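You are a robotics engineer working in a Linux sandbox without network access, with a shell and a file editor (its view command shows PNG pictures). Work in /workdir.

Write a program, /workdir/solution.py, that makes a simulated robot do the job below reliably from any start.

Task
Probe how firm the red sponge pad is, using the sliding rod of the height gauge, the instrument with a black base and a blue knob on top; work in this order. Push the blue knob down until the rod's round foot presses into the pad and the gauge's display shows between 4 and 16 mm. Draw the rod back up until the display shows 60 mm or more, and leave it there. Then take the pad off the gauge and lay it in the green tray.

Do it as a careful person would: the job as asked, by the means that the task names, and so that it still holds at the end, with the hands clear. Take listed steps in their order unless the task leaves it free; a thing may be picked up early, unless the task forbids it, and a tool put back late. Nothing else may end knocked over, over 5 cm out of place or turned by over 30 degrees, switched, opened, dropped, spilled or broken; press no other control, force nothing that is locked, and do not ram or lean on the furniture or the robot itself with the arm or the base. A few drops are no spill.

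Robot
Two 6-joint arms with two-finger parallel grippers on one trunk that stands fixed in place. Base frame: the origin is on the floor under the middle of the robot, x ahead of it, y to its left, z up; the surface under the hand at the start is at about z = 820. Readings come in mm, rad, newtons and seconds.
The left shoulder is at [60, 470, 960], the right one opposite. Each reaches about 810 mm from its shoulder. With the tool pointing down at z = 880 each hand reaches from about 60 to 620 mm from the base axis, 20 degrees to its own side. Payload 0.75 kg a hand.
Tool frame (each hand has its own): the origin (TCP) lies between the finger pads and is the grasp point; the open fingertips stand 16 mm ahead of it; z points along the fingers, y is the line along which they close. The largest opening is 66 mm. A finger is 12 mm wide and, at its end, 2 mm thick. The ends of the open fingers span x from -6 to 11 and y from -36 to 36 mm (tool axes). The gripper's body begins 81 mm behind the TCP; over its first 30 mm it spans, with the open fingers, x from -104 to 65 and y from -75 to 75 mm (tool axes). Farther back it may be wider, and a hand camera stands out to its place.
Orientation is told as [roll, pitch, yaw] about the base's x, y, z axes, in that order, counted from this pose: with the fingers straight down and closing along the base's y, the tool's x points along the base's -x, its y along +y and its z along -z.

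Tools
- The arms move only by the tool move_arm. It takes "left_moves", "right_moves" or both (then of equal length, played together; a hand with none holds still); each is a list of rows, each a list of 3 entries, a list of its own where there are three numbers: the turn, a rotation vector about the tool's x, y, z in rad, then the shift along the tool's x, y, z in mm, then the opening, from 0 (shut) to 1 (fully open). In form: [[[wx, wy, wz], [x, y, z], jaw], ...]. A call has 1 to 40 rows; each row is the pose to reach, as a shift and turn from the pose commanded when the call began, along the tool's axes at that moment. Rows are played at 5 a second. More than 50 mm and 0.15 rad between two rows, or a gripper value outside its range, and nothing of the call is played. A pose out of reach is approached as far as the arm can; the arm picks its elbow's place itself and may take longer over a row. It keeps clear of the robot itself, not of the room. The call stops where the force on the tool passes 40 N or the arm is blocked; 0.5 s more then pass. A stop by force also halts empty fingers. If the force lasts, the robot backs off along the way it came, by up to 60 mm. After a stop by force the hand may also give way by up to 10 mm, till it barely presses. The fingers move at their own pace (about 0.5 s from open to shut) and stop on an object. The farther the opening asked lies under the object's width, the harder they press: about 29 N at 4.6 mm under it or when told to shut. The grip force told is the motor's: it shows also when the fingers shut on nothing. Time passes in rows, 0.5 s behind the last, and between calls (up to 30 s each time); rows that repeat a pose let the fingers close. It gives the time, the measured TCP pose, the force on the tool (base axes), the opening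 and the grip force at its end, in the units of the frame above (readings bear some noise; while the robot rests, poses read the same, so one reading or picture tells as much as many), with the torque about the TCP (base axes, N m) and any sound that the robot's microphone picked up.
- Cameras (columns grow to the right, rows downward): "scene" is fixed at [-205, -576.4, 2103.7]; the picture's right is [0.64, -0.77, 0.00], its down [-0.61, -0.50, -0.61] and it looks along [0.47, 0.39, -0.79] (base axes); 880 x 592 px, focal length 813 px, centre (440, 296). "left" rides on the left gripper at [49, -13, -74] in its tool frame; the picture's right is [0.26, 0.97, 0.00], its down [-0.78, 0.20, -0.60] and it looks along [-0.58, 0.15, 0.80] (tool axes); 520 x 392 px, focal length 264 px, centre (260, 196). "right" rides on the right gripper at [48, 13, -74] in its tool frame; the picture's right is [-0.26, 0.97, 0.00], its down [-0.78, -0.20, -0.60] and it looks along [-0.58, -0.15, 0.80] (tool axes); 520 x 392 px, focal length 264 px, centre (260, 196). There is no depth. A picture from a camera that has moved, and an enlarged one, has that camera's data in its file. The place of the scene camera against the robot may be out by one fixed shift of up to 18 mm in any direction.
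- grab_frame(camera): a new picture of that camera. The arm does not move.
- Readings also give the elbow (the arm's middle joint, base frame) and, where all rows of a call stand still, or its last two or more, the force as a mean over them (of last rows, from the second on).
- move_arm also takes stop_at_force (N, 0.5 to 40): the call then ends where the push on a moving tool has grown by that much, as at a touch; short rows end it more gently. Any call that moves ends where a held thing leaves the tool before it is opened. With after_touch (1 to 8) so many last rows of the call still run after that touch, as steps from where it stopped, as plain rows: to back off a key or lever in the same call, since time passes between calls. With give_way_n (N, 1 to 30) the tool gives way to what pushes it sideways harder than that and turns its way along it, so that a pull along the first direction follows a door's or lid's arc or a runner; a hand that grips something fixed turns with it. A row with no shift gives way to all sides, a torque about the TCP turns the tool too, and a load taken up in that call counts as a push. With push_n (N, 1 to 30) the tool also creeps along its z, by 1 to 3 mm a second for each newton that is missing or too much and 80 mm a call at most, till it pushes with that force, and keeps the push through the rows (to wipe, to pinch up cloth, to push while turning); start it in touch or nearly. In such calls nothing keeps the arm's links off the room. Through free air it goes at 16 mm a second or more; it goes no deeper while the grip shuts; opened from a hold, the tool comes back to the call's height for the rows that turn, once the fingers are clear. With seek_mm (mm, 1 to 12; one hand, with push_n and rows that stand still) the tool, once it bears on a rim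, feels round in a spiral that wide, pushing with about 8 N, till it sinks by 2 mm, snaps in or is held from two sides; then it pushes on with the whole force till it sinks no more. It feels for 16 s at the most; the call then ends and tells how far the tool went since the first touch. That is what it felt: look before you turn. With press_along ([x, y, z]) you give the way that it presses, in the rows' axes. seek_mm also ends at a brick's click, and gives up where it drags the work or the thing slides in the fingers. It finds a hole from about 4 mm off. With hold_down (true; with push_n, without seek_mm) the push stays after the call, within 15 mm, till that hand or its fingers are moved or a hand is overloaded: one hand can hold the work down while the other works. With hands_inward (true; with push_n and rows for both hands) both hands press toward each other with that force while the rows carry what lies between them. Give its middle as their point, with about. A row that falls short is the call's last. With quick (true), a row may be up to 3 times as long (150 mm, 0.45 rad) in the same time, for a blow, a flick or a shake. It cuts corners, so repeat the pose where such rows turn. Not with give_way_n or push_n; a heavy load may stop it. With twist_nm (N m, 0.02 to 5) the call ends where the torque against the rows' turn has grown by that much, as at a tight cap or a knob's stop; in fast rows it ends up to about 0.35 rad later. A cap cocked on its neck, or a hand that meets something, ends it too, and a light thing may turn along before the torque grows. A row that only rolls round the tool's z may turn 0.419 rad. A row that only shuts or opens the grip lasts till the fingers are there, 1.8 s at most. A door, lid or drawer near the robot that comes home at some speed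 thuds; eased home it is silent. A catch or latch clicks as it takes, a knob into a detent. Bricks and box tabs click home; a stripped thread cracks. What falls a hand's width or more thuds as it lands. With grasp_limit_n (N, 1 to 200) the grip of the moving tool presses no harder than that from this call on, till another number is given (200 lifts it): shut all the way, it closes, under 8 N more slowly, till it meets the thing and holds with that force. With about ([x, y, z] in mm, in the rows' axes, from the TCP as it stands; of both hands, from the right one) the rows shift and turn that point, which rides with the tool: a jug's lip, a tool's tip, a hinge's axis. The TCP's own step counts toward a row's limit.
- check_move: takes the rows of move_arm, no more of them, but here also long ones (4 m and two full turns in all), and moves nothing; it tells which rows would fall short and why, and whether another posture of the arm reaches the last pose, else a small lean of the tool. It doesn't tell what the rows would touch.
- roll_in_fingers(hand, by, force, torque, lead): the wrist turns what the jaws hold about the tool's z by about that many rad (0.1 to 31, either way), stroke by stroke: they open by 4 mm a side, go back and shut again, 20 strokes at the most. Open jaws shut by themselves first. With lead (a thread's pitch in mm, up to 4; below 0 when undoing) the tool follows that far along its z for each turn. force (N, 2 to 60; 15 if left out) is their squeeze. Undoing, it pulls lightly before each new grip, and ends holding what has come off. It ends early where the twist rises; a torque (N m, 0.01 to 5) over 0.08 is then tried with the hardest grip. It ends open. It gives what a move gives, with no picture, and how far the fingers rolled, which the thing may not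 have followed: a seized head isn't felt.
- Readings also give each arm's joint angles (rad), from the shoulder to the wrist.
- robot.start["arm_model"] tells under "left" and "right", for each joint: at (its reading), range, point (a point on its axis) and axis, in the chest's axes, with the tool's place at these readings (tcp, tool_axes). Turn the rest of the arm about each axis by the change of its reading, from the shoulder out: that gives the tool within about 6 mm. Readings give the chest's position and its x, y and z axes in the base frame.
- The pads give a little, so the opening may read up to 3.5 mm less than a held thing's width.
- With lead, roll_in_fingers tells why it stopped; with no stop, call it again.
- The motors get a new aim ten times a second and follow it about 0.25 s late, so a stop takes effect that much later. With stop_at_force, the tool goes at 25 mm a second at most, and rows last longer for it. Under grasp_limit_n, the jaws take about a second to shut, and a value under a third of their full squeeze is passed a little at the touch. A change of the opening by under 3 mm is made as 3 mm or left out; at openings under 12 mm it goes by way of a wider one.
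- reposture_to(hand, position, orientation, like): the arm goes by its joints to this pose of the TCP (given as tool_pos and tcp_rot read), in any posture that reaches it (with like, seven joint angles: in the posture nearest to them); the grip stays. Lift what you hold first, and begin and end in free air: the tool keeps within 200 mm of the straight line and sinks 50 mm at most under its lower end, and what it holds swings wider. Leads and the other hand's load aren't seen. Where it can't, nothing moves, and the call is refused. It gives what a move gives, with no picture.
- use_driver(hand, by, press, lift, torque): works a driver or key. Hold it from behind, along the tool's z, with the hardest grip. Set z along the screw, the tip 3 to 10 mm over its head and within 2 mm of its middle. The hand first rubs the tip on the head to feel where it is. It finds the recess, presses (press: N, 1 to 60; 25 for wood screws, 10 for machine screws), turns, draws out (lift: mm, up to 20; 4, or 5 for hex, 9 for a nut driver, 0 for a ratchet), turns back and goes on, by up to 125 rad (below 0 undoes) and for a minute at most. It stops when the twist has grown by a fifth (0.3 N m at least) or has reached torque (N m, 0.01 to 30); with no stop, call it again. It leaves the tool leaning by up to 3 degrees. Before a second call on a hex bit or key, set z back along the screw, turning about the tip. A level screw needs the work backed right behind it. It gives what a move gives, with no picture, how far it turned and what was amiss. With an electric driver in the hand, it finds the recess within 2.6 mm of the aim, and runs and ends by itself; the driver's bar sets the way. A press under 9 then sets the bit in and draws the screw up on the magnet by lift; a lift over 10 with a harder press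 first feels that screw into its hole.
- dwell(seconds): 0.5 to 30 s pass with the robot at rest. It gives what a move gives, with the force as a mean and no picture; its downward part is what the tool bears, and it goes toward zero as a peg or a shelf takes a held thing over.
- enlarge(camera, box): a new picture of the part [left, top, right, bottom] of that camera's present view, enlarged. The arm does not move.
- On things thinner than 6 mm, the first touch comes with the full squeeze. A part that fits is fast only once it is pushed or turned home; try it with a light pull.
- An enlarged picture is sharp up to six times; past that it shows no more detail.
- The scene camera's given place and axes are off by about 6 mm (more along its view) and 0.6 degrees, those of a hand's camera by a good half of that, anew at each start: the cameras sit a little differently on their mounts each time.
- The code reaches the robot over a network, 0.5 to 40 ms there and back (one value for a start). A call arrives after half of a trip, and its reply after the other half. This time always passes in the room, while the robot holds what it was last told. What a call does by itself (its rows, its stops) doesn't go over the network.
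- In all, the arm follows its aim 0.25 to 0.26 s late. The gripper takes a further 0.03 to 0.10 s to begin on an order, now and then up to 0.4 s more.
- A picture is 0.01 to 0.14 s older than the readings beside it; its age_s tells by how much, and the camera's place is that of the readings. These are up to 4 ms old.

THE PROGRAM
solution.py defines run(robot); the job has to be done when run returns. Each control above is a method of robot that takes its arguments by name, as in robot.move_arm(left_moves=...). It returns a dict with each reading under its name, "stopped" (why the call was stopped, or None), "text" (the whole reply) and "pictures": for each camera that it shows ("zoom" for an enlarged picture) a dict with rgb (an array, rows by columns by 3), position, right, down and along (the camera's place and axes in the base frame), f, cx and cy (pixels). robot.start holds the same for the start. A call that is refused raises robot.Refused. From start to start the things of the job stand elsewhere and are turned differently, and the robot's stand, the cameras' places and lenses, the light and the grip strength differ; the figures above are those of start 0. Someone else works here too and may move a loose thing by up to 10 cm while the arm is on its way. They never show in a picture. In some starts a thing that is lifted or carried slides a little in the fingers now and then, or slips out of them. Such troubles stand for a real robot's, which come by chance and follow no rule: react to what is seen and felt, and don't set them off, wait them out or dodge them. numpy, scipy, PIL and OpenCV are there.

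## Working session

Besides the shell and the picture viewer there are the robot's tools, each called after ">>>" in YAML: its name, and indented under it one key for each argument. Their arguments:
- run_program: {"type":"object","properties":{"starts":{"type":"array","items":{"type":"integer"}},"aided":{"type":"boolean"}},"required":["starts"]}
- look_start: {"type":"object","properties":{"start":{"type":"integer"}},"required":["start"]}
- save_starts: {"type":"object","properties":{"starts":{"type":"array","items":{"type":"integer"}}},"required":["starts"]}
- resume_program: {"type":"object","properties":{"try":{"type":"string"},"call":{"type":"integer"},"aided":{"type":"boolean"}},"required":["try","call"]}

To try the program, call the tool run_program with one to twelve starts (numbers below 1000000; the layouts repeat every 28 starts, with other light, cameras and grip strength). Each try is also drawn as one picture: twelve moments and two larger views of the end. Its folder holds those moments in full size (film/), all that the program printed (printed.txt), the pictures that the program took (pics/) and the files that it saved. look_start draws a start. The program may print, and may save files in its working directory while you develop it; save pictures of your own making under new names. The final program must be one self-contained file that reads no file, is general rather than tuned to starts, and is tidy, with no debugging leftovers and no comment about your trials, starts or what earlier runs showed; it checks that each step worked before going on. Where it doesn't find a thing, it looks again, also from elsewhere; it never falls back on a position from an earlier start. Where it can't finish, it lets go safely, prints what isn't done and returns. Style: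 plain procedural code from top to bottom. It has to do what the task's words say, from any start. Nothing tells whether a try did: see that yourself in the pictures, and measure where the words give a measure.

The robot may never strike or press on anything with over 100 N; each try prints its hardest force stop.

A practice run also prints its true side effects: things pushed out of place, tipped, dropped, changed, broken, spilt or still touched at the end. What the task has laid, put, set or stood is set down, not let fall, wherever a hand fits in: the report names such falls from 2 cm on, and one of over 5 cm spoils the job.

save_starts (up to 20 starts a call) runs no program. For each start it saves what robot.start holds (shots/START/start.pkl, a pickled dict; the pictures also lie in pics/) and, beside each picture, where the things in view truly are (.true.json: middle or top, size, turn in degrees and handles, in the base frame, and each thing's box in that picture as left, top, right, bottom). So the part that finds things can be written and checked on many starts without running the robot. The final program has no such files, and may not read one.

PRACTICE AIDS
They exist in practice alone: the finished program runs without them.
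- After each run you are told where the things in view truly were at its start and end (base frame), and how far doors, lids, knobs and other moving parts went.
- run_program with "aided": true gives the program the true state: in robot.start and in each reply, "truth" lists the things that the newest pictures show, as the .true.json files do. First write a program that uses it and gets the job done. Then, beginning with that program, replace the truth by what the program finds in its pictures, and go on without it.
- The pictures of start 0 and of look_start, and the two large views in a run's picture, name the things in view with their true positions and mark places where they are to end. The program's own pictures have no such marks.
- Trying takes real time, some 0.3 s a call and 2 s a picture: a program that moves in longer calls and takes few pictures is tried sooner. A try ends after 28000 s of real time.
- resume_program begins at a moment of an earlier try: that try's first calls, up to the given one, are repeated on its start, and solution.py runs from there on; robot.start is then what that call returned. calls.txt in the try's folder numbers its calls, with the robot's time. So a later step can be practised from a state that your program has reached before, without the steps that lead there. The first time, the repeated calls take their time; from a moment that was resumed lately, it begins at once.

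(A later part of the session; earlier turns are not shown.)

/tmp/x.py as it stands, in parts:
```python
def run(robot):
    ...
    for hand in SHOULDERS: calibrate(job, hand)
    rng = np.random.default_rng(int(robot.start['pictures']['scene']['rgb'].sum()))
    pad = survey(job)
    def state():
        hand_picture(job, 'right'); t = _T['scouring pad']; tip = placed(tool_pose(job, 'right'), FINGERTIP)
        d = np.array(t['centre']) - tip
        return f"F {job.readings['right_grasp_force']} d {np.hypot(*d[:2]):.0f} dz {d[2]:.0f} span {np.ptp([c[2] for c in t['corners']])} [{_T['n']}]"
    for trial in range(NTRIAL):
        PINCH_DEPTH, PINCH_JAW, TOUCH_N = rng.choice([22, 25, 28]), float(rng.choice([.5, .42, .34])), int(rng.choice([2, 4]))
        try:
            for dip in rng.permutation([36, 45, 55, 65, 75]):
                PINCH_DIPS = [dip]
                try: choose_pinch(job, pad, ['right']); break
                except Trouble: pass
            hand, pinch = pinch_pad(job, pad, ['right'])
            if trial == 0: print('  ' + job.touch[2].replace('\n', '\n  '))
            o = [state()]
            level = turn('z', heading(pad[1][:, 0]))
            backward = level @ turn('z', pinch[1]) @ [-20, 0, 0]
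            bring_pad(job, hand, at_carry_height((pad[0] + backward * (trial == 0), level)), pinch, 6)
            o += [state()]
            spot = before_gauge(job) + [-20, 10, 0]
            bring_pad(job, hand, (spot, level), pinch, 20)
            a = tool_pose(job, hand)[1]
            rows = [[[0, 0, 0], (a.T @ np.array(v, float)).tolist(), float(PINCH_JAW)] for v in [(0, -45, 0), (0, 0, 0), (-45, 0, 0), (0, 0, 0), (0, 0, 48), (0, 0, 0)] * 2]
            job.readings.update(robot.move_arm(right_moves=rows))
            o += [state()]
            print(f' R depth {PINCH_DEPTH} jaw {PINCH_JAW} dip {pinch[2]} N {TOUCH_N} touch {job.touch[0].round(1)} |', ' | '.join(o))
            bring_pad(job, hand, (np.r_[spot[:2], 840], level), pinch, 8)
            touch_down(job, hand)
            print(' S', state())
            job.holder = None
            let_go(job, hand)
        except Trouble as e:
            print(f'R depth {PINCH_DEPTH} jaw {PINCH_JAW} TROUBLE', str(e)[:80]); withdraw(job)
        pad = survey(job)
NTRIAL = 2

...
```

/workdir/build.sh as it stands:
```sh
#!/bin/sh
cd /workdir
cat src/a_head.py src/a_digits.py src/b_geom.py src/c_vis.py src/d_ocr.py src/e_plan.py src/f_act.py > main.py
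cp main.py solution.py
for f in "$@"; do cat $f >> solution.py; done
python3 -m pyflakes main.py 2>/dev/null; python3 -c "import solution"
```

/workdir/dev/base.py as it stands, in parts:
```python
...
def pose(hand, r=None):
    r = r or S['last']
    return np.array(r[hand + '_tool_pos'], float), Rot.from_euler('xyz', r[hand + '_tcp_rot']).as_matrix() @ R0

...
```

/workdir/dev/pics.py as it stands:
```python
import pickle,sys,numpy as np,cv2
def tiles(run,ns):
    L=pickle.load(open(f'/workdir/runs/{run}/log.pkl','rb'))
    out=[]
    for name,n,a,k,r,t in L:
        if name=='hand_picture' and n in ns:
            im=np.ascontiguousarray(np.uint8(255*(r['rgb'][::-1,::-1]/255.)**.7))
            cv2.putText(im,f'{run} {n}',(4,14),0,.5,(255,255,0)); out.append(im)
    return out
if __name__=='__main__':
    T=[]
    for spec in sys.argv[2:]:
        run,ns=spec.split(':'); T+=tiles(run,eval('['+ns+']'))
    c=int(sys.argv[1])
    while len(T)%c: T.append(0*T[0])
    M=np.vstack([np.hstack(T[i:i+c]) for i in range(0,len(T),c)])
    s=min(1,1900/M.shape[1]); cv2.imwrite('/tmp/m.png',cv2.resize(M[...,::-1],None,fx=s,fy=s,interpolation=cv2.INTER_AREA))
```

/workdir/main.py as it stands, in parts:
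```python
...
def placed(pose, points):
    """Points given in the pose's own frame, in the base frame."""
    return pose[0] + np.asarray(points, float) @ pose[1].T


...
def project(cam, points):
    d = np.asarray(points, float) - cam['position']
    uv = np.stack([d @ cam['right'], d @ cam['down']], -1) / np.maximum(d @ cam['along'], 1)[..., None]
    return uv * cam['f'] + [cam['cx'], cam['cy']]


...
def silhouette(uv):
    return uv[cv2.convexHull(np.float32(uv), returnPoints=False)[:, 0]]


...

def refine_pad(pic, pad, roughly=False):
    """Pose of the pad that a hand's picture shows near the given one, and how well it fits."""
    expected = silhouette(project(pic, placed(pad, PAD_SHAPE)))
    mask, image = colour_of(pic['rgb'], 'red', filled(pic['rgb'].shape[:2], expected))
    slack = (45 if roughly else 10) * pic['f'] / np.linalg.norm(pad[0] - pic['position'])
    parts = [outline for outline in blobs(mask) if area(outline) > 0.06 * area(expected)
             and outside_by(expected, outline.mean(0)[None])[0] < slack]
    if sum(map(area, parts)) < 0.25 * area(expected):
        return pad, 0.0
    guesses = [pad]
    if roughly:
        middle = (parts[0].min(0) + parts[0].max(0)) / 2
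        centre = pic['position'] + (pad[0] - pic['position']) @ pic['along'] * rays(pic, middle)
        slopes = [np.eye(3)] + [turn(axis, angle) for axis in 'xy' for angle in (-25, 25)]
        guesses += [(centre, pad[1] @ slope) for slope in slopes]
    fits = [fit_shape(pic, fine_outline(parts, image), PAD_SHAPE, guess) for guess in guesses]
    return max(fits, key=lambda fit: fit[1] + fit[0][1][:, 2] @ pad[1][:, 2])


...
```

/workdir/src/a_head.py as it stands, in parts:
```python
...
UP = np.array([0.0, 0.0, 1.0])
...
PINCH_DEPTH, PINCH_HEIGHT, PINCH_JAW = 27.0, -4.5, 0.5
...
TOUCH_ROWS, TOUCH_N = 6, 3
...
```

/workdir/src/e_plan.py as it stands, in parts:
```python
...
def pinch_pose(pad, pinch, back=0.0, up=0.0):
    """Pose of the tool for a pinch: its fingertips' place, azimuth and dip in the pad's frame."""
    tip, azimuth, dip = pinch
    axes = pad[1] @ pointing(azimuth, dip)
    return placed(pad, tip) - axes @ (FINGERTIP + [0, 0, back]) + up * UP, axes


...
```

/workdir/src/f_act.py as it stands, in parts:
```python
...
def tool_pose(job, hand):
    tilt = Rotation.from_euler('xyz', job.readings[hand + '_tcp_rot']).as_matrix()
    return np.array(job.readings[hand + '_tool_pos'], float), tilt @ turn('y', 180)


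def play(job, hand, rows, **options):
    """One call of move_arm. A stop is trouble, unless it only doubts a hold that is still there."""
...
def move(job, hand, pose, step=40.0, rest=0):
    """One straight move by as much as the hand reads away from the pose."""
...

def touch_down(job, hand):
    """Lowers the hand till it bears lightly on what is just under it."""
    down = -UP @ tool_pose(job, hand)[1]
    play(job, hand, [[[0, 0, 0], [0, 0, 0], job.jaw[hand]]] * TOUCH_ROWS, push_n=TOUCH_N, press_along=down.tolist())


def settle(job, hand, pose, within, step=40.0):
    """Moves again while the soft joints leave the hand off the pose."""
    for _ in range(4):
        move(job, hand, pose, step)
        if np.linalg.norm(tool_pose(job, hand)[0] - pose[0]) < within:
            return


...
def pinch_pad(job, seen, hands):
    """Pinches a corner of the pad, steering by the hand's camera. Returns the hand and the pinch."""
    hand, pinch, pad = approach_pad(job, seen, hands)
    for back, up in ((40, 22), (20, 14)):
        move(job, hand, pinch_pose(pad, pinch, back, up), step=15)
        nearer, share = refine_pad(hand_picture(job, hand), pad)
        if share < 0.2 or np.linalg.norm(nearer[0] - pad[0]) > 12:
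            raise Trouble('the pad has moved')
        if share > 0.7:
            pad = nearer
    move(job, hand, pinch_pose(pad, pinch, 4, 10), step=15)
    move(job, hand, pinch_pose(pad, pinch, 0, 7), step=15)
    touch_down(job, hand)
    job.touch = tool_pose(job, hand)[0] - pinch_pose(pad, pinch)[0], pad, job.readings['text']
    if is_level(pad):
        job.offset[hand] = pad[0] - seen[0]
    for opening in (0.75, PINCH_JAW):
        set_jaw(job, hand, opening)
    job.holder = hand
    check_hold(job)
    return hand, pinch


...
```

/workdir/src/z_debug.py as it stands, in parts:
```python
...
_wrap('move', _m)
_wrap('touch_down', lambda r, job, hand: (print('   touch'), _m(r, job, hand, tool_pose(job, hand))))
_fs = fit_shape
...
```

```bash
cd /workdir && python3 dev/pics.py 3 013_start13:8,15,18,21,44,47; cat runs/013_start13/calls.txt | sed -n 10,16p | cut -c1-200; python3 -c "
import json;d=json.load(open('shots/13/pics/000_scene.true.json')) if 0 else None
"; ls shots/13 shots/13/pics
```

```text
10 7.7 s move_arm
11 9.4 s move_arm
12 11.5 s move_arm
13 13.1 s move_arm
14 13.1 s grab_frame
15 13.1 s grab_frame
16 14.1 s move_arm
shots/13:
pics
start.pkl

shots/13/pics:
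000_left.json
000_left.png
000_left.true.json
000_right.json
000_right.png
000_right.true.json
000_scene.json
000_scene.png
000_scene.true.json
```

View /tmp/m.png

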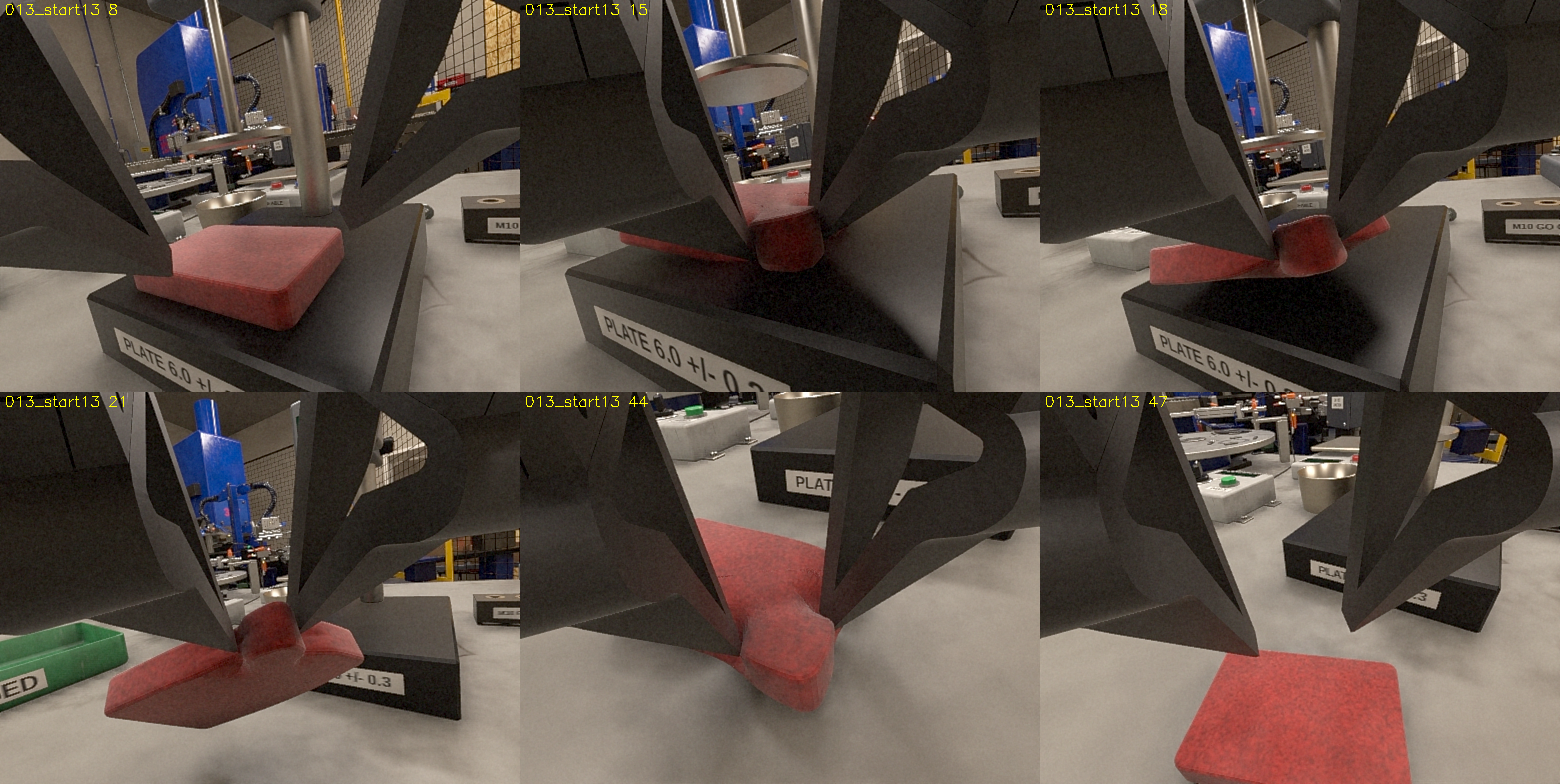

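```bash
cd /workdir && python3 - <<'E'
import json,numpy as np
for s in range(28):
    d=json.load(open(f'shots/{s}/pics/000_scene.true.json'))
    d=d if isinstance(d,list) else d.get('things',d)
    for t in d:
        if t['name']=='scouring pad':
            if s==0: print(t)
            c=np.array(t['corners']); e=c[1]-c[0]; f=c[2]-c[1]
            print(s,t['centre'],round(np.linalg.norm(e)),round(np.linalg.norm(f)),round(np.degrees(np.arctan2(e[1],e[0]))),end=' | ')
E
python3 - <<'E'
p='/workdir/src/f_act.py'; s=open(p).read()
old=s[s.index('def touch_down('):s.index('def settle(')]
new='''def touch_down(job, hand, towards=None):
    """Lowers the hand till it bears lightly on what is just under it; it may slide on to a point."""
    position, axes = tool_pose(job, hand)
    shift = np.zeros(3) if towards is None else (towards - position) * [1, 1, 0] @ axes
    rows = [[[0, 0, 0], (shift * min(1, k / 4)).tolist(), job.jaw[hand]] for k in range(1, 7)]
    play(job, hand, rows, push_n=TOUCH_N, press_along=(-UP @ axes).tolist())


'''
s=s.replace(old,new)
s=s.replace('''    move(job, hand, pinch_pose(pad, pinch, 4, 10), step=15)
    move(job, hand, pinch_pose(pad, pinch, 0, 7), step=15)
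    touch_down(job, hand)
''','''    position, axes = pinch_pose(pad, pinch)
    forward = np.cross(axes[:, 1], pad[1][:, 2])
    move(job, hand, (position - 12 * forward + 7 * UP, axes), step=15)
    touch_down(job, hand)
    job.first = tool_pose(job, hand)[0] - position
    touch_down(job, hand, position + 5 * forward)
''')
s=s.replace("for back, up in ((40, 22), (20, 14)):","for back, up in ((45, 20), (27, 10)):")
s=s.replace("for opening in (0.75, PINCH_JAW):","for opening in (0.87, PINCH_JAW):")
open(p,'w').write(s)
p='/workdir/src/z_debug.py'; s=open(p).read()
s=s.replace("lambda r, job, hand: (print('   touch')","lambda r, job, hand, t=None: (print('   touch', t)")
open(p,'w').write(s)
p='/workdir/dev/x3.py'; s=open(p).read()
s=s.replace("rng.choice([22, 25, 28]), float(rng.choice([.5, .42, .34])), int(rng.choice([2, 4]))","29, float(rng.choice([.78, .7, .62, .54])), 3")
s=s.replace("            if trial == 0: print('  ' + job.touch[2].replace('\\n', '\\n  '))\n","")
s=s.replace("touch {job.touch[0].round(1)}","touch {job.first.round()} {job.touch[0].round()}").replace("depth {PINCH_DEPTH} jaw {PINCH_JAW} dip {pinch[2]} N {TOUCH_N}","jaw {PINCH_JAW} dip {pinch[2]}")
s=s.replace("NTRIAL = 2","NTRIAL = 4")
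open(p,'w').write(s)
E
cat dev/x3.py src/z_debug.py > /tmp/x.py; ./build.sh /tmp/x.py
```

```text
{'name': 'scouring pad', 'centre': [513.0, -260.0, 868.0], 'corners': [[545.0, -308.0, 867.0], [545.0, -212.0, 869.0], [481.0, -212.0, 869.0], [481.0, -308.0, 869.0]], 'top_z': 876.0, 'box': [523, 365, 590, 423]}
0 [513.0, -260.0, 868.0] 96 64 90 | 1 [513.0, -210.0, 868.0] 96 64 90 | 2 [513.0, -210.0, 868.0] 96 64 90 | 3 [563.0, -210.0, 868.0] 96 64 90 | 4 [513.0, -210.0, 868.0] 96 64 90 | 5 [513.0, -210.0, 868.0] 96 64 90 | 6 [513.0, -260.0, 868.0] 96 64 90 | 7 [513.0, -260.0, 868.0] 96 64 90 | 8 [563.0, -210.0, 868.0] 96 64 90 | 9 [513.0, -210.0, 868.0] 96 64 90 | 10 [513.0, -210.0, 868.0] 96 64 90 | 11 [513.0, -210.0, 868.0] 96 64 90 | 12 [563.0, -210.0, 868.0] 96 64 90 | 13 [513.0, -210.0, 868.0] 96 64 90 | 14 [513.0, -210.0, 868.0] 96 64 90 | 15 [513.0, -210.0, 868.0] 96 64 90 | 16 [513.0, -210.0, 868.0] 96 64 90 | 17 [563.0, -260.0, 868.0] 96 64 90 | 18 [563.0, -210.0, 868.0] 96 64 90 | 19 [563.0, -160.0, 868.0] 96 64 90 | 20 [513.0, -210.0, 868.0] 96 64 90 | 21 [563.0, -210.0, 868.0] 96 64 90 | 22 [513.0, -210.0, 868.0] 96 64 90 | 23 [513.0, -210.0, 868.0] 96 64 90 | 24 [513.0, -210.0, 868.0] 96 64 90 | 25 [513.0, -260.0, 868.0] 96 64 90 | 26 [513.0, -210.0, 868.0] 96 64 90 | 27 [563.0, -210.0, 868.0] 96 64 90 | 
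```

>>> run_program:
  starts: [2,9,10,13,23,24]
  aided: true

```text
start 2: the program ran to its end; ended at 123 s after 117 calls; force stops 0; side effects: none; picture: runs/014_start2/film.png
truly, at the start (base frame, mm): gauge plunger middle [533.0, -210.0, 1026.0], slid to 1.3 (shut 0.0, open 70.0); scouring pad middle [513.0, -210.0, 868.0]; green tray top [329.0, 198.0, 823.0], turned -88.0 degrees; green tray middle [329.0, 198.0, 840.0], turned -88.0 degrees
truly, at the end (base frame, mm): gauge plunger middle [533.0, -210.0, 1026.0], slid to 1.6 (shut 0.0, open 70.0); scouring pad middle [388.0, -229.0, 828.0]; green tray top [329.0, 198.0, 823.0], turned -88.0 degrees; green tray middle [329.0, 198.0, 840.0], turned -88.0 degrees
truly, parts that move: gauge plunger slides from 0 (shut) to 70 (open) mm: 1.3 at the start, 1.3 to 1.6 on the way, 1.6 at the end; round table index button slides from 0 (shut) to 4 (open) mm: -0 at the start, -0 to -0 on the way, -0 at the end; upper bench drawer slides from 0 (shut) to 360 (open) mm: 0 at the start, 0 to 0 on the way, 0 at the end; round table power switch turns from 0 (shut) to 90 (open) degrees: 0 at the start, 0 to 0 on the way, 0 at the end

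start 9: the program ran to its end; ended at 90 s after 87 calls; force stops 2, the hardest at 40 N; side effects: none; picture: runs/014_start9/film.png
truly, at the start (base frame, mm): gauge plunger middle [533.0, -210.0, 1026.0], slid to 1.3 (shut 0.0, open 70.0); scouring pad middle [513.0, -210.0, 868.0]; green tray top [386.0, 190.0, 823.0], turned 22.0 degrees; green tray middle [386.0, 190.0, 840.0], turned 22.0 degrees
truly, at the end (base frame, mm): gauge plunger middle [533.0, -210.0, 1026.0], slid to 1.6 (shut 0.0, open 70.0); scouring pad middle [351.0, -258.0, 828.0]; green tray top [386.0, 190.0, 823.0], turned 22.0 degrees; green tray middle [386.0, 190.0, 840.0], turned 22.0 degrees
truly, parts that move: gauge plunger slides from 0 (shut) to 70 (open) mm: 1.3 at the start, 1.3 to 1.6 on the way, 1.6 at the end; round table index button slides from 0 (shut) to 4 (open) mm: -0 at the start, -0 to -0 on the way, -0 at the end; upper bench drawer slides from 0 (shut) to 360 (open) mm: 0 at the start, 0 to 0 on the way, 0 at the end
R depth 29 jaw 0.54 TROUBLE the right arm stopped in row 5 (right hand): the force on the tool passed its li
R depth 29 jaw 0.7 TROUBLE the right arm stopped in row 5 (right hand): the force on the tool passed its li

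start 10: the program ran to its end; ended at 107 s after 99 calls; force stops 0; side effects: none; picture: runs/014_start10/film.png
truly, at the start (base frame, mm): gauge plunger middle [533.0, -210.0, 1026.0], slid to 1.3 (shut 0.0, open 70.0); scouring pad middle [513.0, -210.0, 868.0]; green tray top [430.0, 202.0, 823.0], turned -108.0 degrees; green tray middle [430.0, 202.0, 840.0], turned -108.0 degrees
truly, at the end (base frame, mm): gauge plunger middle [533.0, -210.0, 1026.0], slid to 1.5 (shut 0.0, open 70.0); scouring pad middle [405.0, -218.0, 854.0]; green tray top [430.0, 202.0, 823.0], turned -108.0 degrees; green tray middle [430.0, 202.0, 840.0], turned -108.0 degrees
truly, parts that move: gauge plunger slides from 0 (shut) to 70 (open) mm: 1.3 at the start, 1.3 to 1.5 on the way, 1.5 at the end; round table index button slides from 0 (shut) to 4 (open) mm: -0 at the start, -0 to -0 on the way, -0 at the end; upper bench drawer slides from 0 (shut) to 360 (open) mm: 0 at the start, 0 to 0 on the way, 0 at the end; round table power switch turns from 0 (shut) to 90 (open) degrees: 0 at the start, 0 to 0 on the way, 0 at the end
R depth 29 jaw 0.78 TROUBLE no corner of the pad can be reached

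start 13: the program ran to its end; ended at 121 s after 117 calls; force stops 0; side effects: none; picture: runs/014_start13/film.png
truly, at the start (base frame, mm): gauge plunger middle [533.0, -210.0, 1026.0], slid to 1.3 (shut 0.0, open 70.0); scouring pad middle [513.0, -210.0, 868.0]; green tray top [332.0, 153.0, 823.0], turned -7.0 degrees
truly, at the end (base frame, mm): gauge plunger middle [533.0, -210.0, 1026.0], slid to 1.5 (shut 0.0, open 70.0); scouring pad middle [390.0, -190.0, 828.0]; green tray top [332.0, 153.0, 823.0], turned -7.0 degrees
truly, parts that move: gauge plunger slides from 0 (shut) to 70 (open) mm: 1.3 at the start, 1.3 to 1.5 on the way, 1.5 at the end; round table index button slides from 0 (shut) to 4 (open) mm: -0 at the start, -0 to -0 on the way, -0 at the end; upper bench drawer slides from 0 (shut) to 360 (open) mm: 0 at the start, 0 to 0 on the way, 0 at the end

start 23: the program ran to its end; ended at 118 s after 117 calls; force stops 0; side effects: none; picture: runs/014_start23/film.png
truly, at the start (base frame, mm): gauge plunger middle [533.0, -210.0, 1026.0], slid to 1.3 (shut 0.0, open 70.0); scouring pad middle [513.0, -210.0, 868.0]; green tray top [378.0, 205.0, 823.0], turned 39.0 degrees; green tray middle [378.0, 205.0, 840.0], turned 39.0 degrees
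truly, at the end (base frame, mm): gauge plunger middle [533.0, -210.0, 1026.0], slid to 1.5 (shut 0.0, open 70.0); scouring pad middle [395.0, -198.0, 828.0]; green tray top [378.0, 205.0, 823.0], turned 39.0 degrees; green tray middle [378.0, 205.0, 840.0], turned 39.0 degrees
truly, parts that move: gauge plunger slides from 0 (shut) to 70 (open) mm: 1.3 at the start, 1.3 to 1.5 on the way, 1.5 at the end; round table index button slides from 0 (shut) to 4 (open) mm: -0 at the start, -0 to -0 on the way, -0 at the end; upper bench drawer slides from 0 (shut) to 360 (open) mm: 0 at the start, 0 to 0 on the way, 0 at the end; round table power switch turns from 0 (shut) to 90 (open) degrees: 0 at the start, 0 to 0 on the way, 0 at the end

start 24: the program ran to its end; ended at 117 s after 119 calls; force stops 0; side effects: scourer was dropped, not set down; scouring pad was let fall 5 cm into its place; picture: runs/014_start24/film.png
truly, at the start (base frame, mm): gauge plunger middle [533.0, -210.0, 1026.0], slid to 1.3 (shut 0.0, open 70.0); scouring pad middle [513.0, -210.0, 868.0]; green tray top [385.0, 225.0, 823.0], turned -77.0 degrees; green tray middle [385.0, 225.0, 840.0], turned -77.0 degrees
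truly, at the end (base frame, mm): gauge plunger middle [533.0, -210.0, 1026.0], slid to 1.5 (shut 0.0, open 70.0); scouring pad middle [335.0, -256.0, 828.0]; green tray top [385.0, 225.0, 823.0], turned -77.0 degrees; green tray middle [385.0, 225.0, 840.0], turned -77.0 degrees
truly, parts that move: gauge plunger slides from 0 (shut) to 70 (open) mm: 1.3 at the start, 1.3 to 1.5 on the way, 1.5 at the end; upper bench drawer slides from 0 (shut) to 360 (open) mm: 0 at the start, 0 to 0 on the way, 0 at the end; round table index button slides from 0 (shut) to 4 (open) mm: -0 at the start, -0 to -0 on the way, -0 at the end; round table power switch turns from 0 (shut) to 90 (open) degrees: 0 at the start, 0 to 0 on the way, 0 at the end
```

```bash
cd /workdir && grep -h "^ \?R " runs/014_start*/trace.txt | sort | cut -c1-200
```

```text
 R jaw 0.54 dip 36 touch [-8. -6.  0.] [4. 3. 0.] | F 2.3 d 32 dz 5 span 6.0 [15] | F 1.8 d 36 dz -1 span 8.0 [20] | F 1.5 d 35 dz -1 span 10.0 [23]
 R jaw 0.54 dip 45 touch [-3. -7.  2.] [2. 0. 2.] | F 2.2 d 27 dz 2 span 6.0 [15] | F 2.0 d 28 dz -5 span 15.0 [18] | F 1.5 d 27 dz -7 span 15.0 [21]
 R jaw 0.54 dip 55 touch [-0. -6.  5.] [-2.  1.  5.] | F 1.5 d 28 dz 1 span 2.0 [73] | F 2.0 d 36 dz 6 span 6.0 [76] | F 1.6 d 37 dz 7 span 8.0 [79]
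 R jaw 0.54 dip 55 touch [-7. -7.  3.] [ 1. -0.  4.] | F 3.3 d 36 dz 5 span 5.0 [73] | F 0.7 d 29 dz -28 span 56.0 [76] | F 0.1 d 20 dz -76 span 2.0 [79]
 R jaw 0.54 dip 65 touch [-2. -4. 13.] [ 2.  0. 13.] | F 4.1 d 21 dz -1 span 5.0 [44] | F 0.1 d 32 dz -55 span 2.0 [47] | F 0.0 d 24 dz -76 span 2.0 [50]
 R jaw 0.54 dip 75 touch [-5. -8.  3.] [ 1. -0.  3.] | F 0.0 d 42 dz 7 span 3.0 [102] | F 1.6 d 42 dz 4 span 5.0 [105] | F 1.8 d 42 dz 4 span 5.0 [108]
 R jaw 0.62 dip 45 touch [-4. -7.  0.] [3. 3. 0.] | F 1.4 d 29 dz 1 span 5.0 [15] | F 1.8 d 32 dz -9 span 18.0 [18] | F 1.5 d 32 dz -8 span 16.0 [21]
 R jaw 0.62 dip 45 touch [-4. -7. -2.] [ 4.  3. -2.] | F 2.2 d 49 dz 2 span 5.0 [15] | F 0.7 d 47 dz -9 span 17.0 [18] | F 0.8 d 47 dz -7 span 22.0 [21]
 R jaw 0.62 dip 75 touch [ -8. -10.   2.] [-0.  1.  2.] | F 1.9 d 34 dz 2 span 7.0 [44] | F 1.5 d 37 dz -4 span 13.0 [47] | F 0.9 d 37 dz -3 span 10.0 [50]
 R jaw 0.7 dip 65 touch [-2. -3. 13.] [ 1.  0. 12.] | F 3.4 d 22 dz 4 span 5.0 [73] | F 0.0 d 23 dz -52 span 2.0 [76] | F 0.0 d 42 dz -69 span 2.0 [79]
 R jaw 0.7 dip 65 touch [-3. -5.  7.] [ 1. -1.  7.] | F 1.0 d 43 dz 9 span 6.0 [44] | F 1.0 d 36 dz -13 span 72.0 [47] | F 0.1 d 24 dz -68 span 2.0 [50]
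 R jaw 0.7 dip 65 touch [-6. -8.  8.] [1. 0. 7.] | F 3.0 d 29 dz 1 span 4.0 [73] | F 0.0 d 29 dz -63 span 2.0 [76] | F 0.0 d 37 dz -82 span 2.0 [79]
 R jaw 0.7 dip 75 touch [-4. -6.  3.] [ 1. -0.  3.] | F 1.9 d 29 dz 9 span 9.0 [46] | F 0.0 d 32 dz -59 span 2.0 [49] | F 0.1 d 27 dz -81 span 2.0 [52]
 R jaw 0.7 dip 75 touch [-8. -8.  5.] [0. 1. 3.] | F 2.0 d 31 dz 9 span 13.0 [44] | F 1.0 d 20 dz -20 span 79.0 [47] | F 0.0 d 33 dz -75 span 2.0 [50]
 R jaw 0.7 dip 75 touch [-8. -9.  2.] [0. 1. 2.] | F 1.5 d 36 dz 1 span 11.0 [102] | F 0.7 d 29 dz -24 span 84.0 [105] | F 1.0 d 10 dz -34 span 31.0 [108]
 R jaw 0.7 dip 75 touch [-9. -9.  3.] [-1. -1.  3.] | F 1.0 d 33 dz 5 span 5.0 [75] | F 0.3 d 37 dz -2 span 10.0 [78] | F 0.2 d 52 dz -78 span 2.0 [81]
 R jaw 0.78 dip 36 touch [-2. -8.  2.] [3. 4. 2.] | F 0.9 d 39 dz 10 span 7.0 [15] | F 0.5 d 38 dz 2 span 18.0 [18] | F 0.0 d 51 dz -66 span 2.0 [21]
 R jaw 0.78 dip 36 touch [-5. -7.  1.] [4. 5. 0.] | F 2.6 d 45 dz 11 span 7.0 [15] | F 0.8 d 42 dz 2 span 18.0 [18] | F 0.0 d 50 dz -72 span 2.0 [21]
 R jaw 0.78 dip 65 touch [-4. -5. 12.] [ 1.  1. 10.] | F 2.3 d 22 dz 0 span 8.0 [102] | F 0.1 d 26 dz -56 span 2.0 [105] | F 0.0 d 15 dz -77 span 2.0 [108]
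 R jaw 0.78 dip 65 touch [-9. -6.  7.] [-1.  0.  7.] | F 1.6 d 29 dz 5 span 4.0 [104] | F 0.1 d 28 dz -55 span 2.0 [107] | F 0.2 d 59 dz -76 span 2.0 [110]
 R jaw 0.78 dip 75 touch [-6. -8.  2.] [-0. -1.  2.] | F 0.7 d 37 dz 5 span 3.0 [44] | F 0.6 d 32 dz -18 span 85.0 [47] | F 0.0 d 44 dz -79 span 2.0 [50]
R depth 29 jaw 0.54 TROUBLE the right arm stopped in row 5 (right hand): the force on the tool passed its li
R depth 29 jaw 0.7 TROUBLE the right arm stopped in row 5 (right hand): the force on the tool passed its li
R depth 29 jaw 0.78 TROUBLE no corner of the pad can be reached
```

```bash
cd /workdir && grep "^ \?R " runs/014_start*/trace.txt | cut -c10-80; grep -B12 "R depth" runs/014_start9/trace.txt | cut -c1-210 | head -14;  sed -n '/^ \[3[0-9]\]/,/^ R/p' runs/014_start13/trace.txt | cut -c1-200 | sed -n 5,26p
```

```text
start10/trace.txt: R jaw 0.62 dip 45 touch [-4. -7.  0.] [3. 3. 0.] | F
start10/trace.txt: R jaw 0.78 dip 75 touch [-6. -8.  2.] [-0. -1.  2.] 
start10/trace.txt: R jaw 0.7 dip 65 touch [-2. -3. 13.] [ 1.  0. 12.] |
start10/trace.txt:R depth 29 jaw 0.78 TROUBLE no corner of the pad can 
start13/trace.txt: R jaw 0.54 dip 45 touch [-3. -7.  2.] [2. 0. 2.] | F
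start13/trace.txt: R jaw 0.7 dip 65 touch [-3. -5.  7.] [ 1. -1.  7.] |
start13/trace.txt: R jaw 0.54 dip 55 touch [-0. -6.  5.] [-2.  1.  5.] 
start13/trace.txt: R jaw 0.54 dip 75 touch [-5. -8.  3.] [ 1. -0.  3.] 
start2/trace.txt: R jaw 0.78 dip 36 touch [-5. -7.  1.] [4. 5. 0.] | F 
start2/trace.txt: R jaw 0.54 dip 65 touch [-2. -4. 13.] [ 2.  0. 13.] |
start2/trace.txt: R jaw 0.54 dip 55 touch [-7. -7.  3.] [ 1. -0.  4.] |
start2/trace.txt: R jaw 0.78 dip 65 touch [-4. -5. 12.] [ 1.  1. 10.] |
start23/trace.txt: R jaw 0.62 dip 45 touch [-4. -7. -2.] [ 4.  3. -2.] 
start23/trace.txt: R jaw 0.62 dip 75 touch [ -8. -10.   2.] [-0.  1.  2
start23/trace.txt: R jaw 0.7 dip 65 touch [-6. -8.  8.] [1. 0. 7.] | F 
start23/trace.txt: R jaw 0.7 dip 75 touch [-8. -9.  2.] [0. 1. 2.] | F 
start24/trace.txt: R jaw 0.54 dip 36 touch [-8. -6.  0.] [4. 3. 0.] | F
start24/trace.txt: R jaw 0.7 dip 75 touch [-4. -6.  3.] [ 1. -0.  3.] |
start24/trace.txt: R jaw 0.7 dip 75 touch [-9. -9.  3.] [-1. -1.  3.] |
start24/trace.txt: R jaw 0.78 dip 65 touch [-9. -6.  7.] [-1.  0.  7.] 
start9/trace.txt: R jaw 0.78 dip 36 touch [-2. -8.  2.] [3. 4. 2.] | F 
start9/trace.txt: R jaw 0.7 dip 75 touch [-8. -8.  5.] [0. 1. 3.] | F 2
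start9/trace.txt:R depth 29 jaw 0.54 TROUBLE the right arm stopped in r
start9/trace.txt:R depth 29 jaw 0.7 TROUBLE the right arm stopped in ro
 [61] t=66.0 r to [ 256.8 -257.3  909.7] err [-0.9  1.4  0.8] [-0.2 -0.5  0.1] F [-0.9, 2.4, 5.8] w 65.9 0.1 j [-60.  55. 122.]  
 [62]   pad [ 348.6 -238.2  830. ] [-4.2 15.   6.5] [-2.2  1.  47.9] [0.99, 0.99, 0.99, 0.99, 0.99, 0.99] TRUE [351.0, -258.0, 828.0] [829.0, 829.0, 829.0, 827.0]
 [63] t=67.0 r to [ 277.8 -251.5  890.8] err [-0.2  0.3 -1.3] [ 0.1  0.2 -0.1] F [-0.9, 3.1, 5.3] w 65.9 0.1 j [-70.  46. 122.]  
 [64]   pad [ 346.2 -240.2  829.3] [-2.4 -2.  -0.7] [-2.2  1.6 48. ] [1.0] TRUE [351.0, -258.0, 828.0] [829.0, 829.0, 829.0, 827.0]
 [65] t=68.0 r to [ 288.6 -253.2  868.1] err [ 1.4  0.1 -0.6] [-0.2 -0.3  0. ] F [0.4, 2.9, 5.1] w 65.9 0.0 j [-77.  43. 128.]  
 [66]   pad [ 343.9 -240.8  828. ] [-2.3 -0.6 -1.3] [-1.8  1.8 48. ] [0.88] TRUE [351.0, -258.0, 828.0] [829.0, 829.0, 829.0, 827.0]
 [67] t=68.9 r to [ 293.6 -254.4  845.2] err [-0.6 -0.1  0.3] [-0.2 -0.   0.3] F [-0.8, 3.2, 5.7] w 65.9 0.1 j [-83.  41. 135.]  
   touch None
 [68] t=70.6 r to [ 293.2 -254.6  837.5] err [0. 0. 0.] [0. 0. 0.] F [1.1, 1.4, 5.5] w 65.9 0.2 j [-85.  41. 138.]  
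   touch [ 310.6 -253.5  838.2]
 [69] t=72.0 r to [ 299.1 -252.7  837.2] err [0. 0. 0.] [0. 0. 0.] F [3.6, 3.8, -1.7] w 65.9 0.0 j [-87.  40. 138.] stopped in row 5 (right hand): the force on the tool passed its limit at 40 N (the reading 
   !! touch_down the right arm stopped in row 5 (right hand): the force on the tool passed its limit at 40 N (the readings are from after the stop); the commanded pose is now the measured one
R depth 29 jaw 0.54 TROUBLE the right arm stopped in row 5 (right hand): the force on the tool passed its li
--
   pinch None
   !! choose_pinch no corner of the pad can be reached
   pinch None
   !! choose_pinch no corner of the pad can be reached
   pinch ('right', (array([-29. ,  13. ,  -4.5]), np.float64(-45.0), np.int64(65)))
   pinch ('right', (array([-29. ,  13. ,  -4.5]), np.float64(-45.0), np.int64(65)))
 [31] t=35.8 r to [ 313.6 -253.5 1000.3] err [ 2.  -6.6  5. ] [-0.2  0.  -1.1] F [0.4, -0.1, 7.1] w 65.8 0.1 j [ 1. 50. -3.]  
 [32] t=36.7 r to [ 326.  -242.1  934. ] err [-0.1  1.2  0.3] [-0.2  0.   0.1] F [0.8, -0.4, 6.4] w 65.8 0.1 j [ 2. 35. -4.]  
 [33]   pad [ 371.6 -200.3  815.2] [  3.8 -12.1 -14.4] [ 1.8  2.5 88.3] [0.58, 0.58, 0.59, 0.56, 0.57, 0.6] TRUE [370.0, -195.0, 828.0] [829.0, 829.0, 829.0, 827.0]
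 [34] t=38.3 r to [ 343.  -242.1  890.7] err [-3.6  0.  -3. ] [-0.2  0.2  0.4] F [-9.3, -6.1, 1.4] w 65.8 0.0 j [ 3. 30. -8.]  
 [35]   pad [ 371.7 -198.2  817.2] [0.1 2.1 2. ] [ 0.   3.  87.5] [0.59] TRUE [370.0, -195.0, 828.0] [829.0, 829.0, 829.0, 827.0]
 [36] t=39.3 r to [ 347.9 -237.7  864. ] err [ 0.6  0.3 -0.6] [-0.4  0.4  0.3] F [-8.3, -6.6, 2.3] w 65.8 0.0 j [ 3. 25. -8.]  
 [37]   pad [ 371.2 -200.6  821.4] [-0.5 -0.3  6.2] [ 1.9  1.8 88.3] [0.64] TRUE [370.0, -195.0, 828.0] [829.0, 829.0, 829.0, 827.0]
 [38] t=40.2 r to [ 346.7 -239.1  836.6] err [5.3 3.3 4.6] [ 0.6 -0.6 -0.1] F [1.4, 2.6, 6.9] w 65.8 0.1 j [  5.  19. -10.]  
   touch None
 [39] t=42.0 r to [ 352.4 -236.1  835.6] err [0. 0. 0.] [0. 0. 0.] F [-2.0, -2.7, 19.1] w 65.8 0.6 j [  6.  17. -11.]  
   touch [ 359.1 -227.5  828.7]
 [40] t=43.7 r to [ 356.6 -231.8  835.8] err [0. 0. 0.] [0. 0. 0.] F [-11.9, -11.0, 9.4] w 65.5 0.0 j [ 4. 19. -9.]  
 [41] t=45.2 r to [ 356.6 -231.8  835.8] err [-0.9  2.3 -0.1] [-0.   0.   0.3] F [-12.9, -9.8, 8.5] w 56.4 1.9 j [ 4. 19. -9.]  
 [42] t=46.7 r to [ 355.7 -229.5  835.7] err [0.2 0.4 0.1] [0. 0. 0.] F [-11.7, -7.6, 9.0] w 46.2 1.0 j [ 4. 19. -9.]  
 [43]   hold right offset [  2.7   0.2 -12.8] TRUE [376.0, -188.0, 828.0] [829.0, 829.0, 830.0, 835.0]
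 [45] t=47.9 r to [ 354.6 -231.3  895.1] err [ -2.8  -1.9 -14.8] [-1.1  1.4 -0.4] F [-0.6, 0.9, -9.7] w 46.2 0.5 j [ 4. 27. -8.]  
```

```bash
cd /workdir && python3 dev/pics.py 4 014_start13:15,18,37,44 014_start2:15,21,44,47 014_start23:15,21,102,108
```

```text
(no output)
```

View /tmp/m.png

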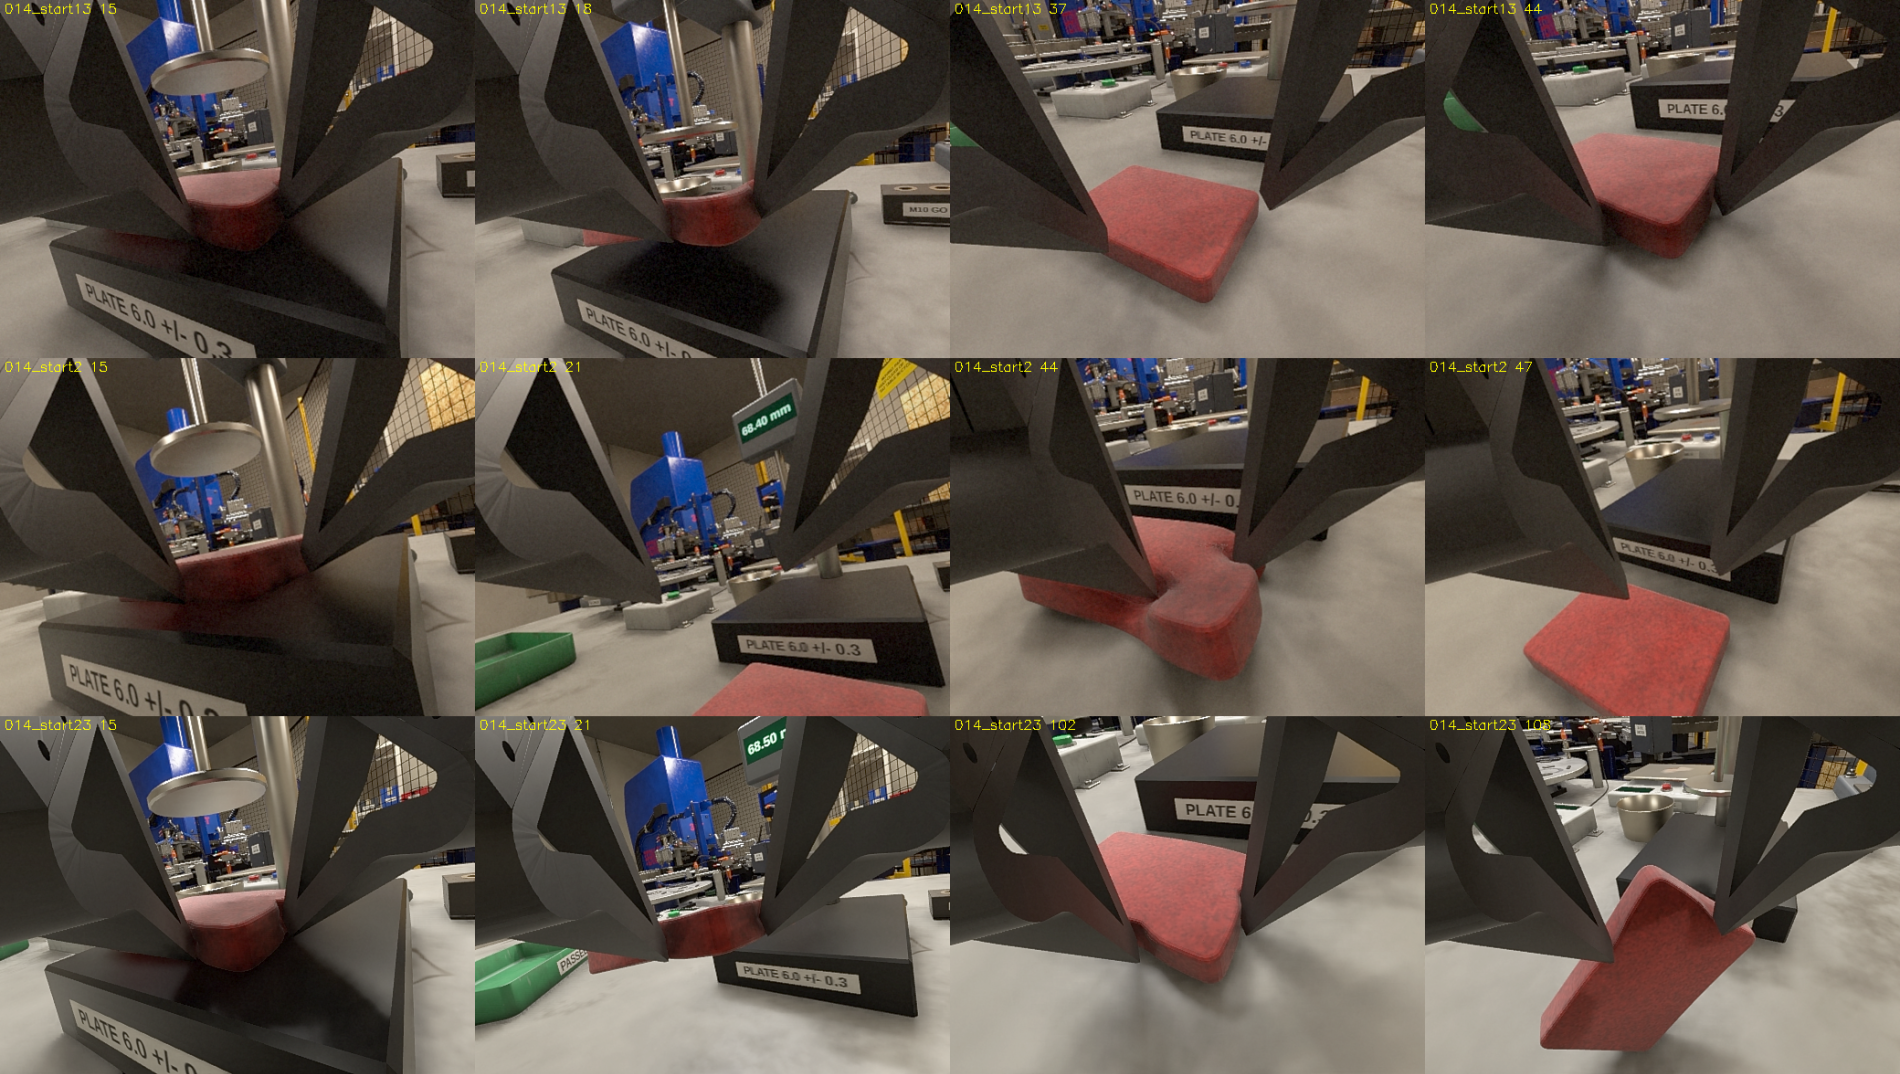

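```bash
cd /workdir && cat > dev/fits.py <<'E'
import pickle,sys,numpy as np,cv2
sys.path.insert(0,'/workdir')
import main as M
def tile(run,ns,crop=True):
    L=pickle.load(open(f'/workdir/runs/{run}/log.pkl','rb')); out=[]
    for name,n,a,k,r,t in L:
        if name=='refine_pad' and n in ns:
            pic=a[0]; got={}
            fs=M.fit_shape
            def spy(cam,outline,*aa,**kk): got['o']=outline; return fs(cam,outline,*aa,**kk)
            M.fit_shape=spy; pose,share=M.refine_pad(*a,**k); M.fit_shape=fs
            S=3
            im=cv2.resize(np.uint8(255*(pic['rgb']/255.)**.7),None,fx=S,fy=S,interpolation=cv2.INTER_CUBIC)
            h=M.silhouette(M.project(pic,M.placed(pose,M.PAD_SHAPE)))
            cv2.polylines(im,[np.int32(h*S)],True,(0,255,255),1)
            for p in got.get('o',[]): cv2.circle(im,tuple(np.int32(p*S).tolist()),1,(255,255,0),-1)
            c=np.int32(np.clip(h.mean(0)*S,[390,300],[520*S-390,392*S-300]))
            im=np.ascontiguousarray(im[c[1]-300:c[1]+300,c[0]-390:c[0]+390][::-1,::-1])
            cv2.putText(im,f'{run} {n} {share:.2f} {np.round(pose[0]-t["centre"]) if t else ""}',(4,24),0,.8,(255,255,0),2); out.append(im)
    return out
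if __name__=='__main__':
    T=[]
    for spec in sys.argv[2:]:
        run,ns=spec.split(':'); T+=tile(run,eval('['+ns+']'))
    c=int(sys.argv[1])
    while len(T)%c: T.append(0*T[0])
    I=np.vstack([np.hstack(T[i:i+c]) for i in range(0,len(T),c)])
    s=min(1,1800/I.shape[1]); cv2.imwrite('/tmp/m.png',cv2.resize(I[...,::-1],None,fx=s,fy=s,interpolation=cv2.INTER_AREA))
E
python3 dev/fits.py 3 014_start13:33,35,37 014_start2:33,35,37
```

```text
(no output)
```

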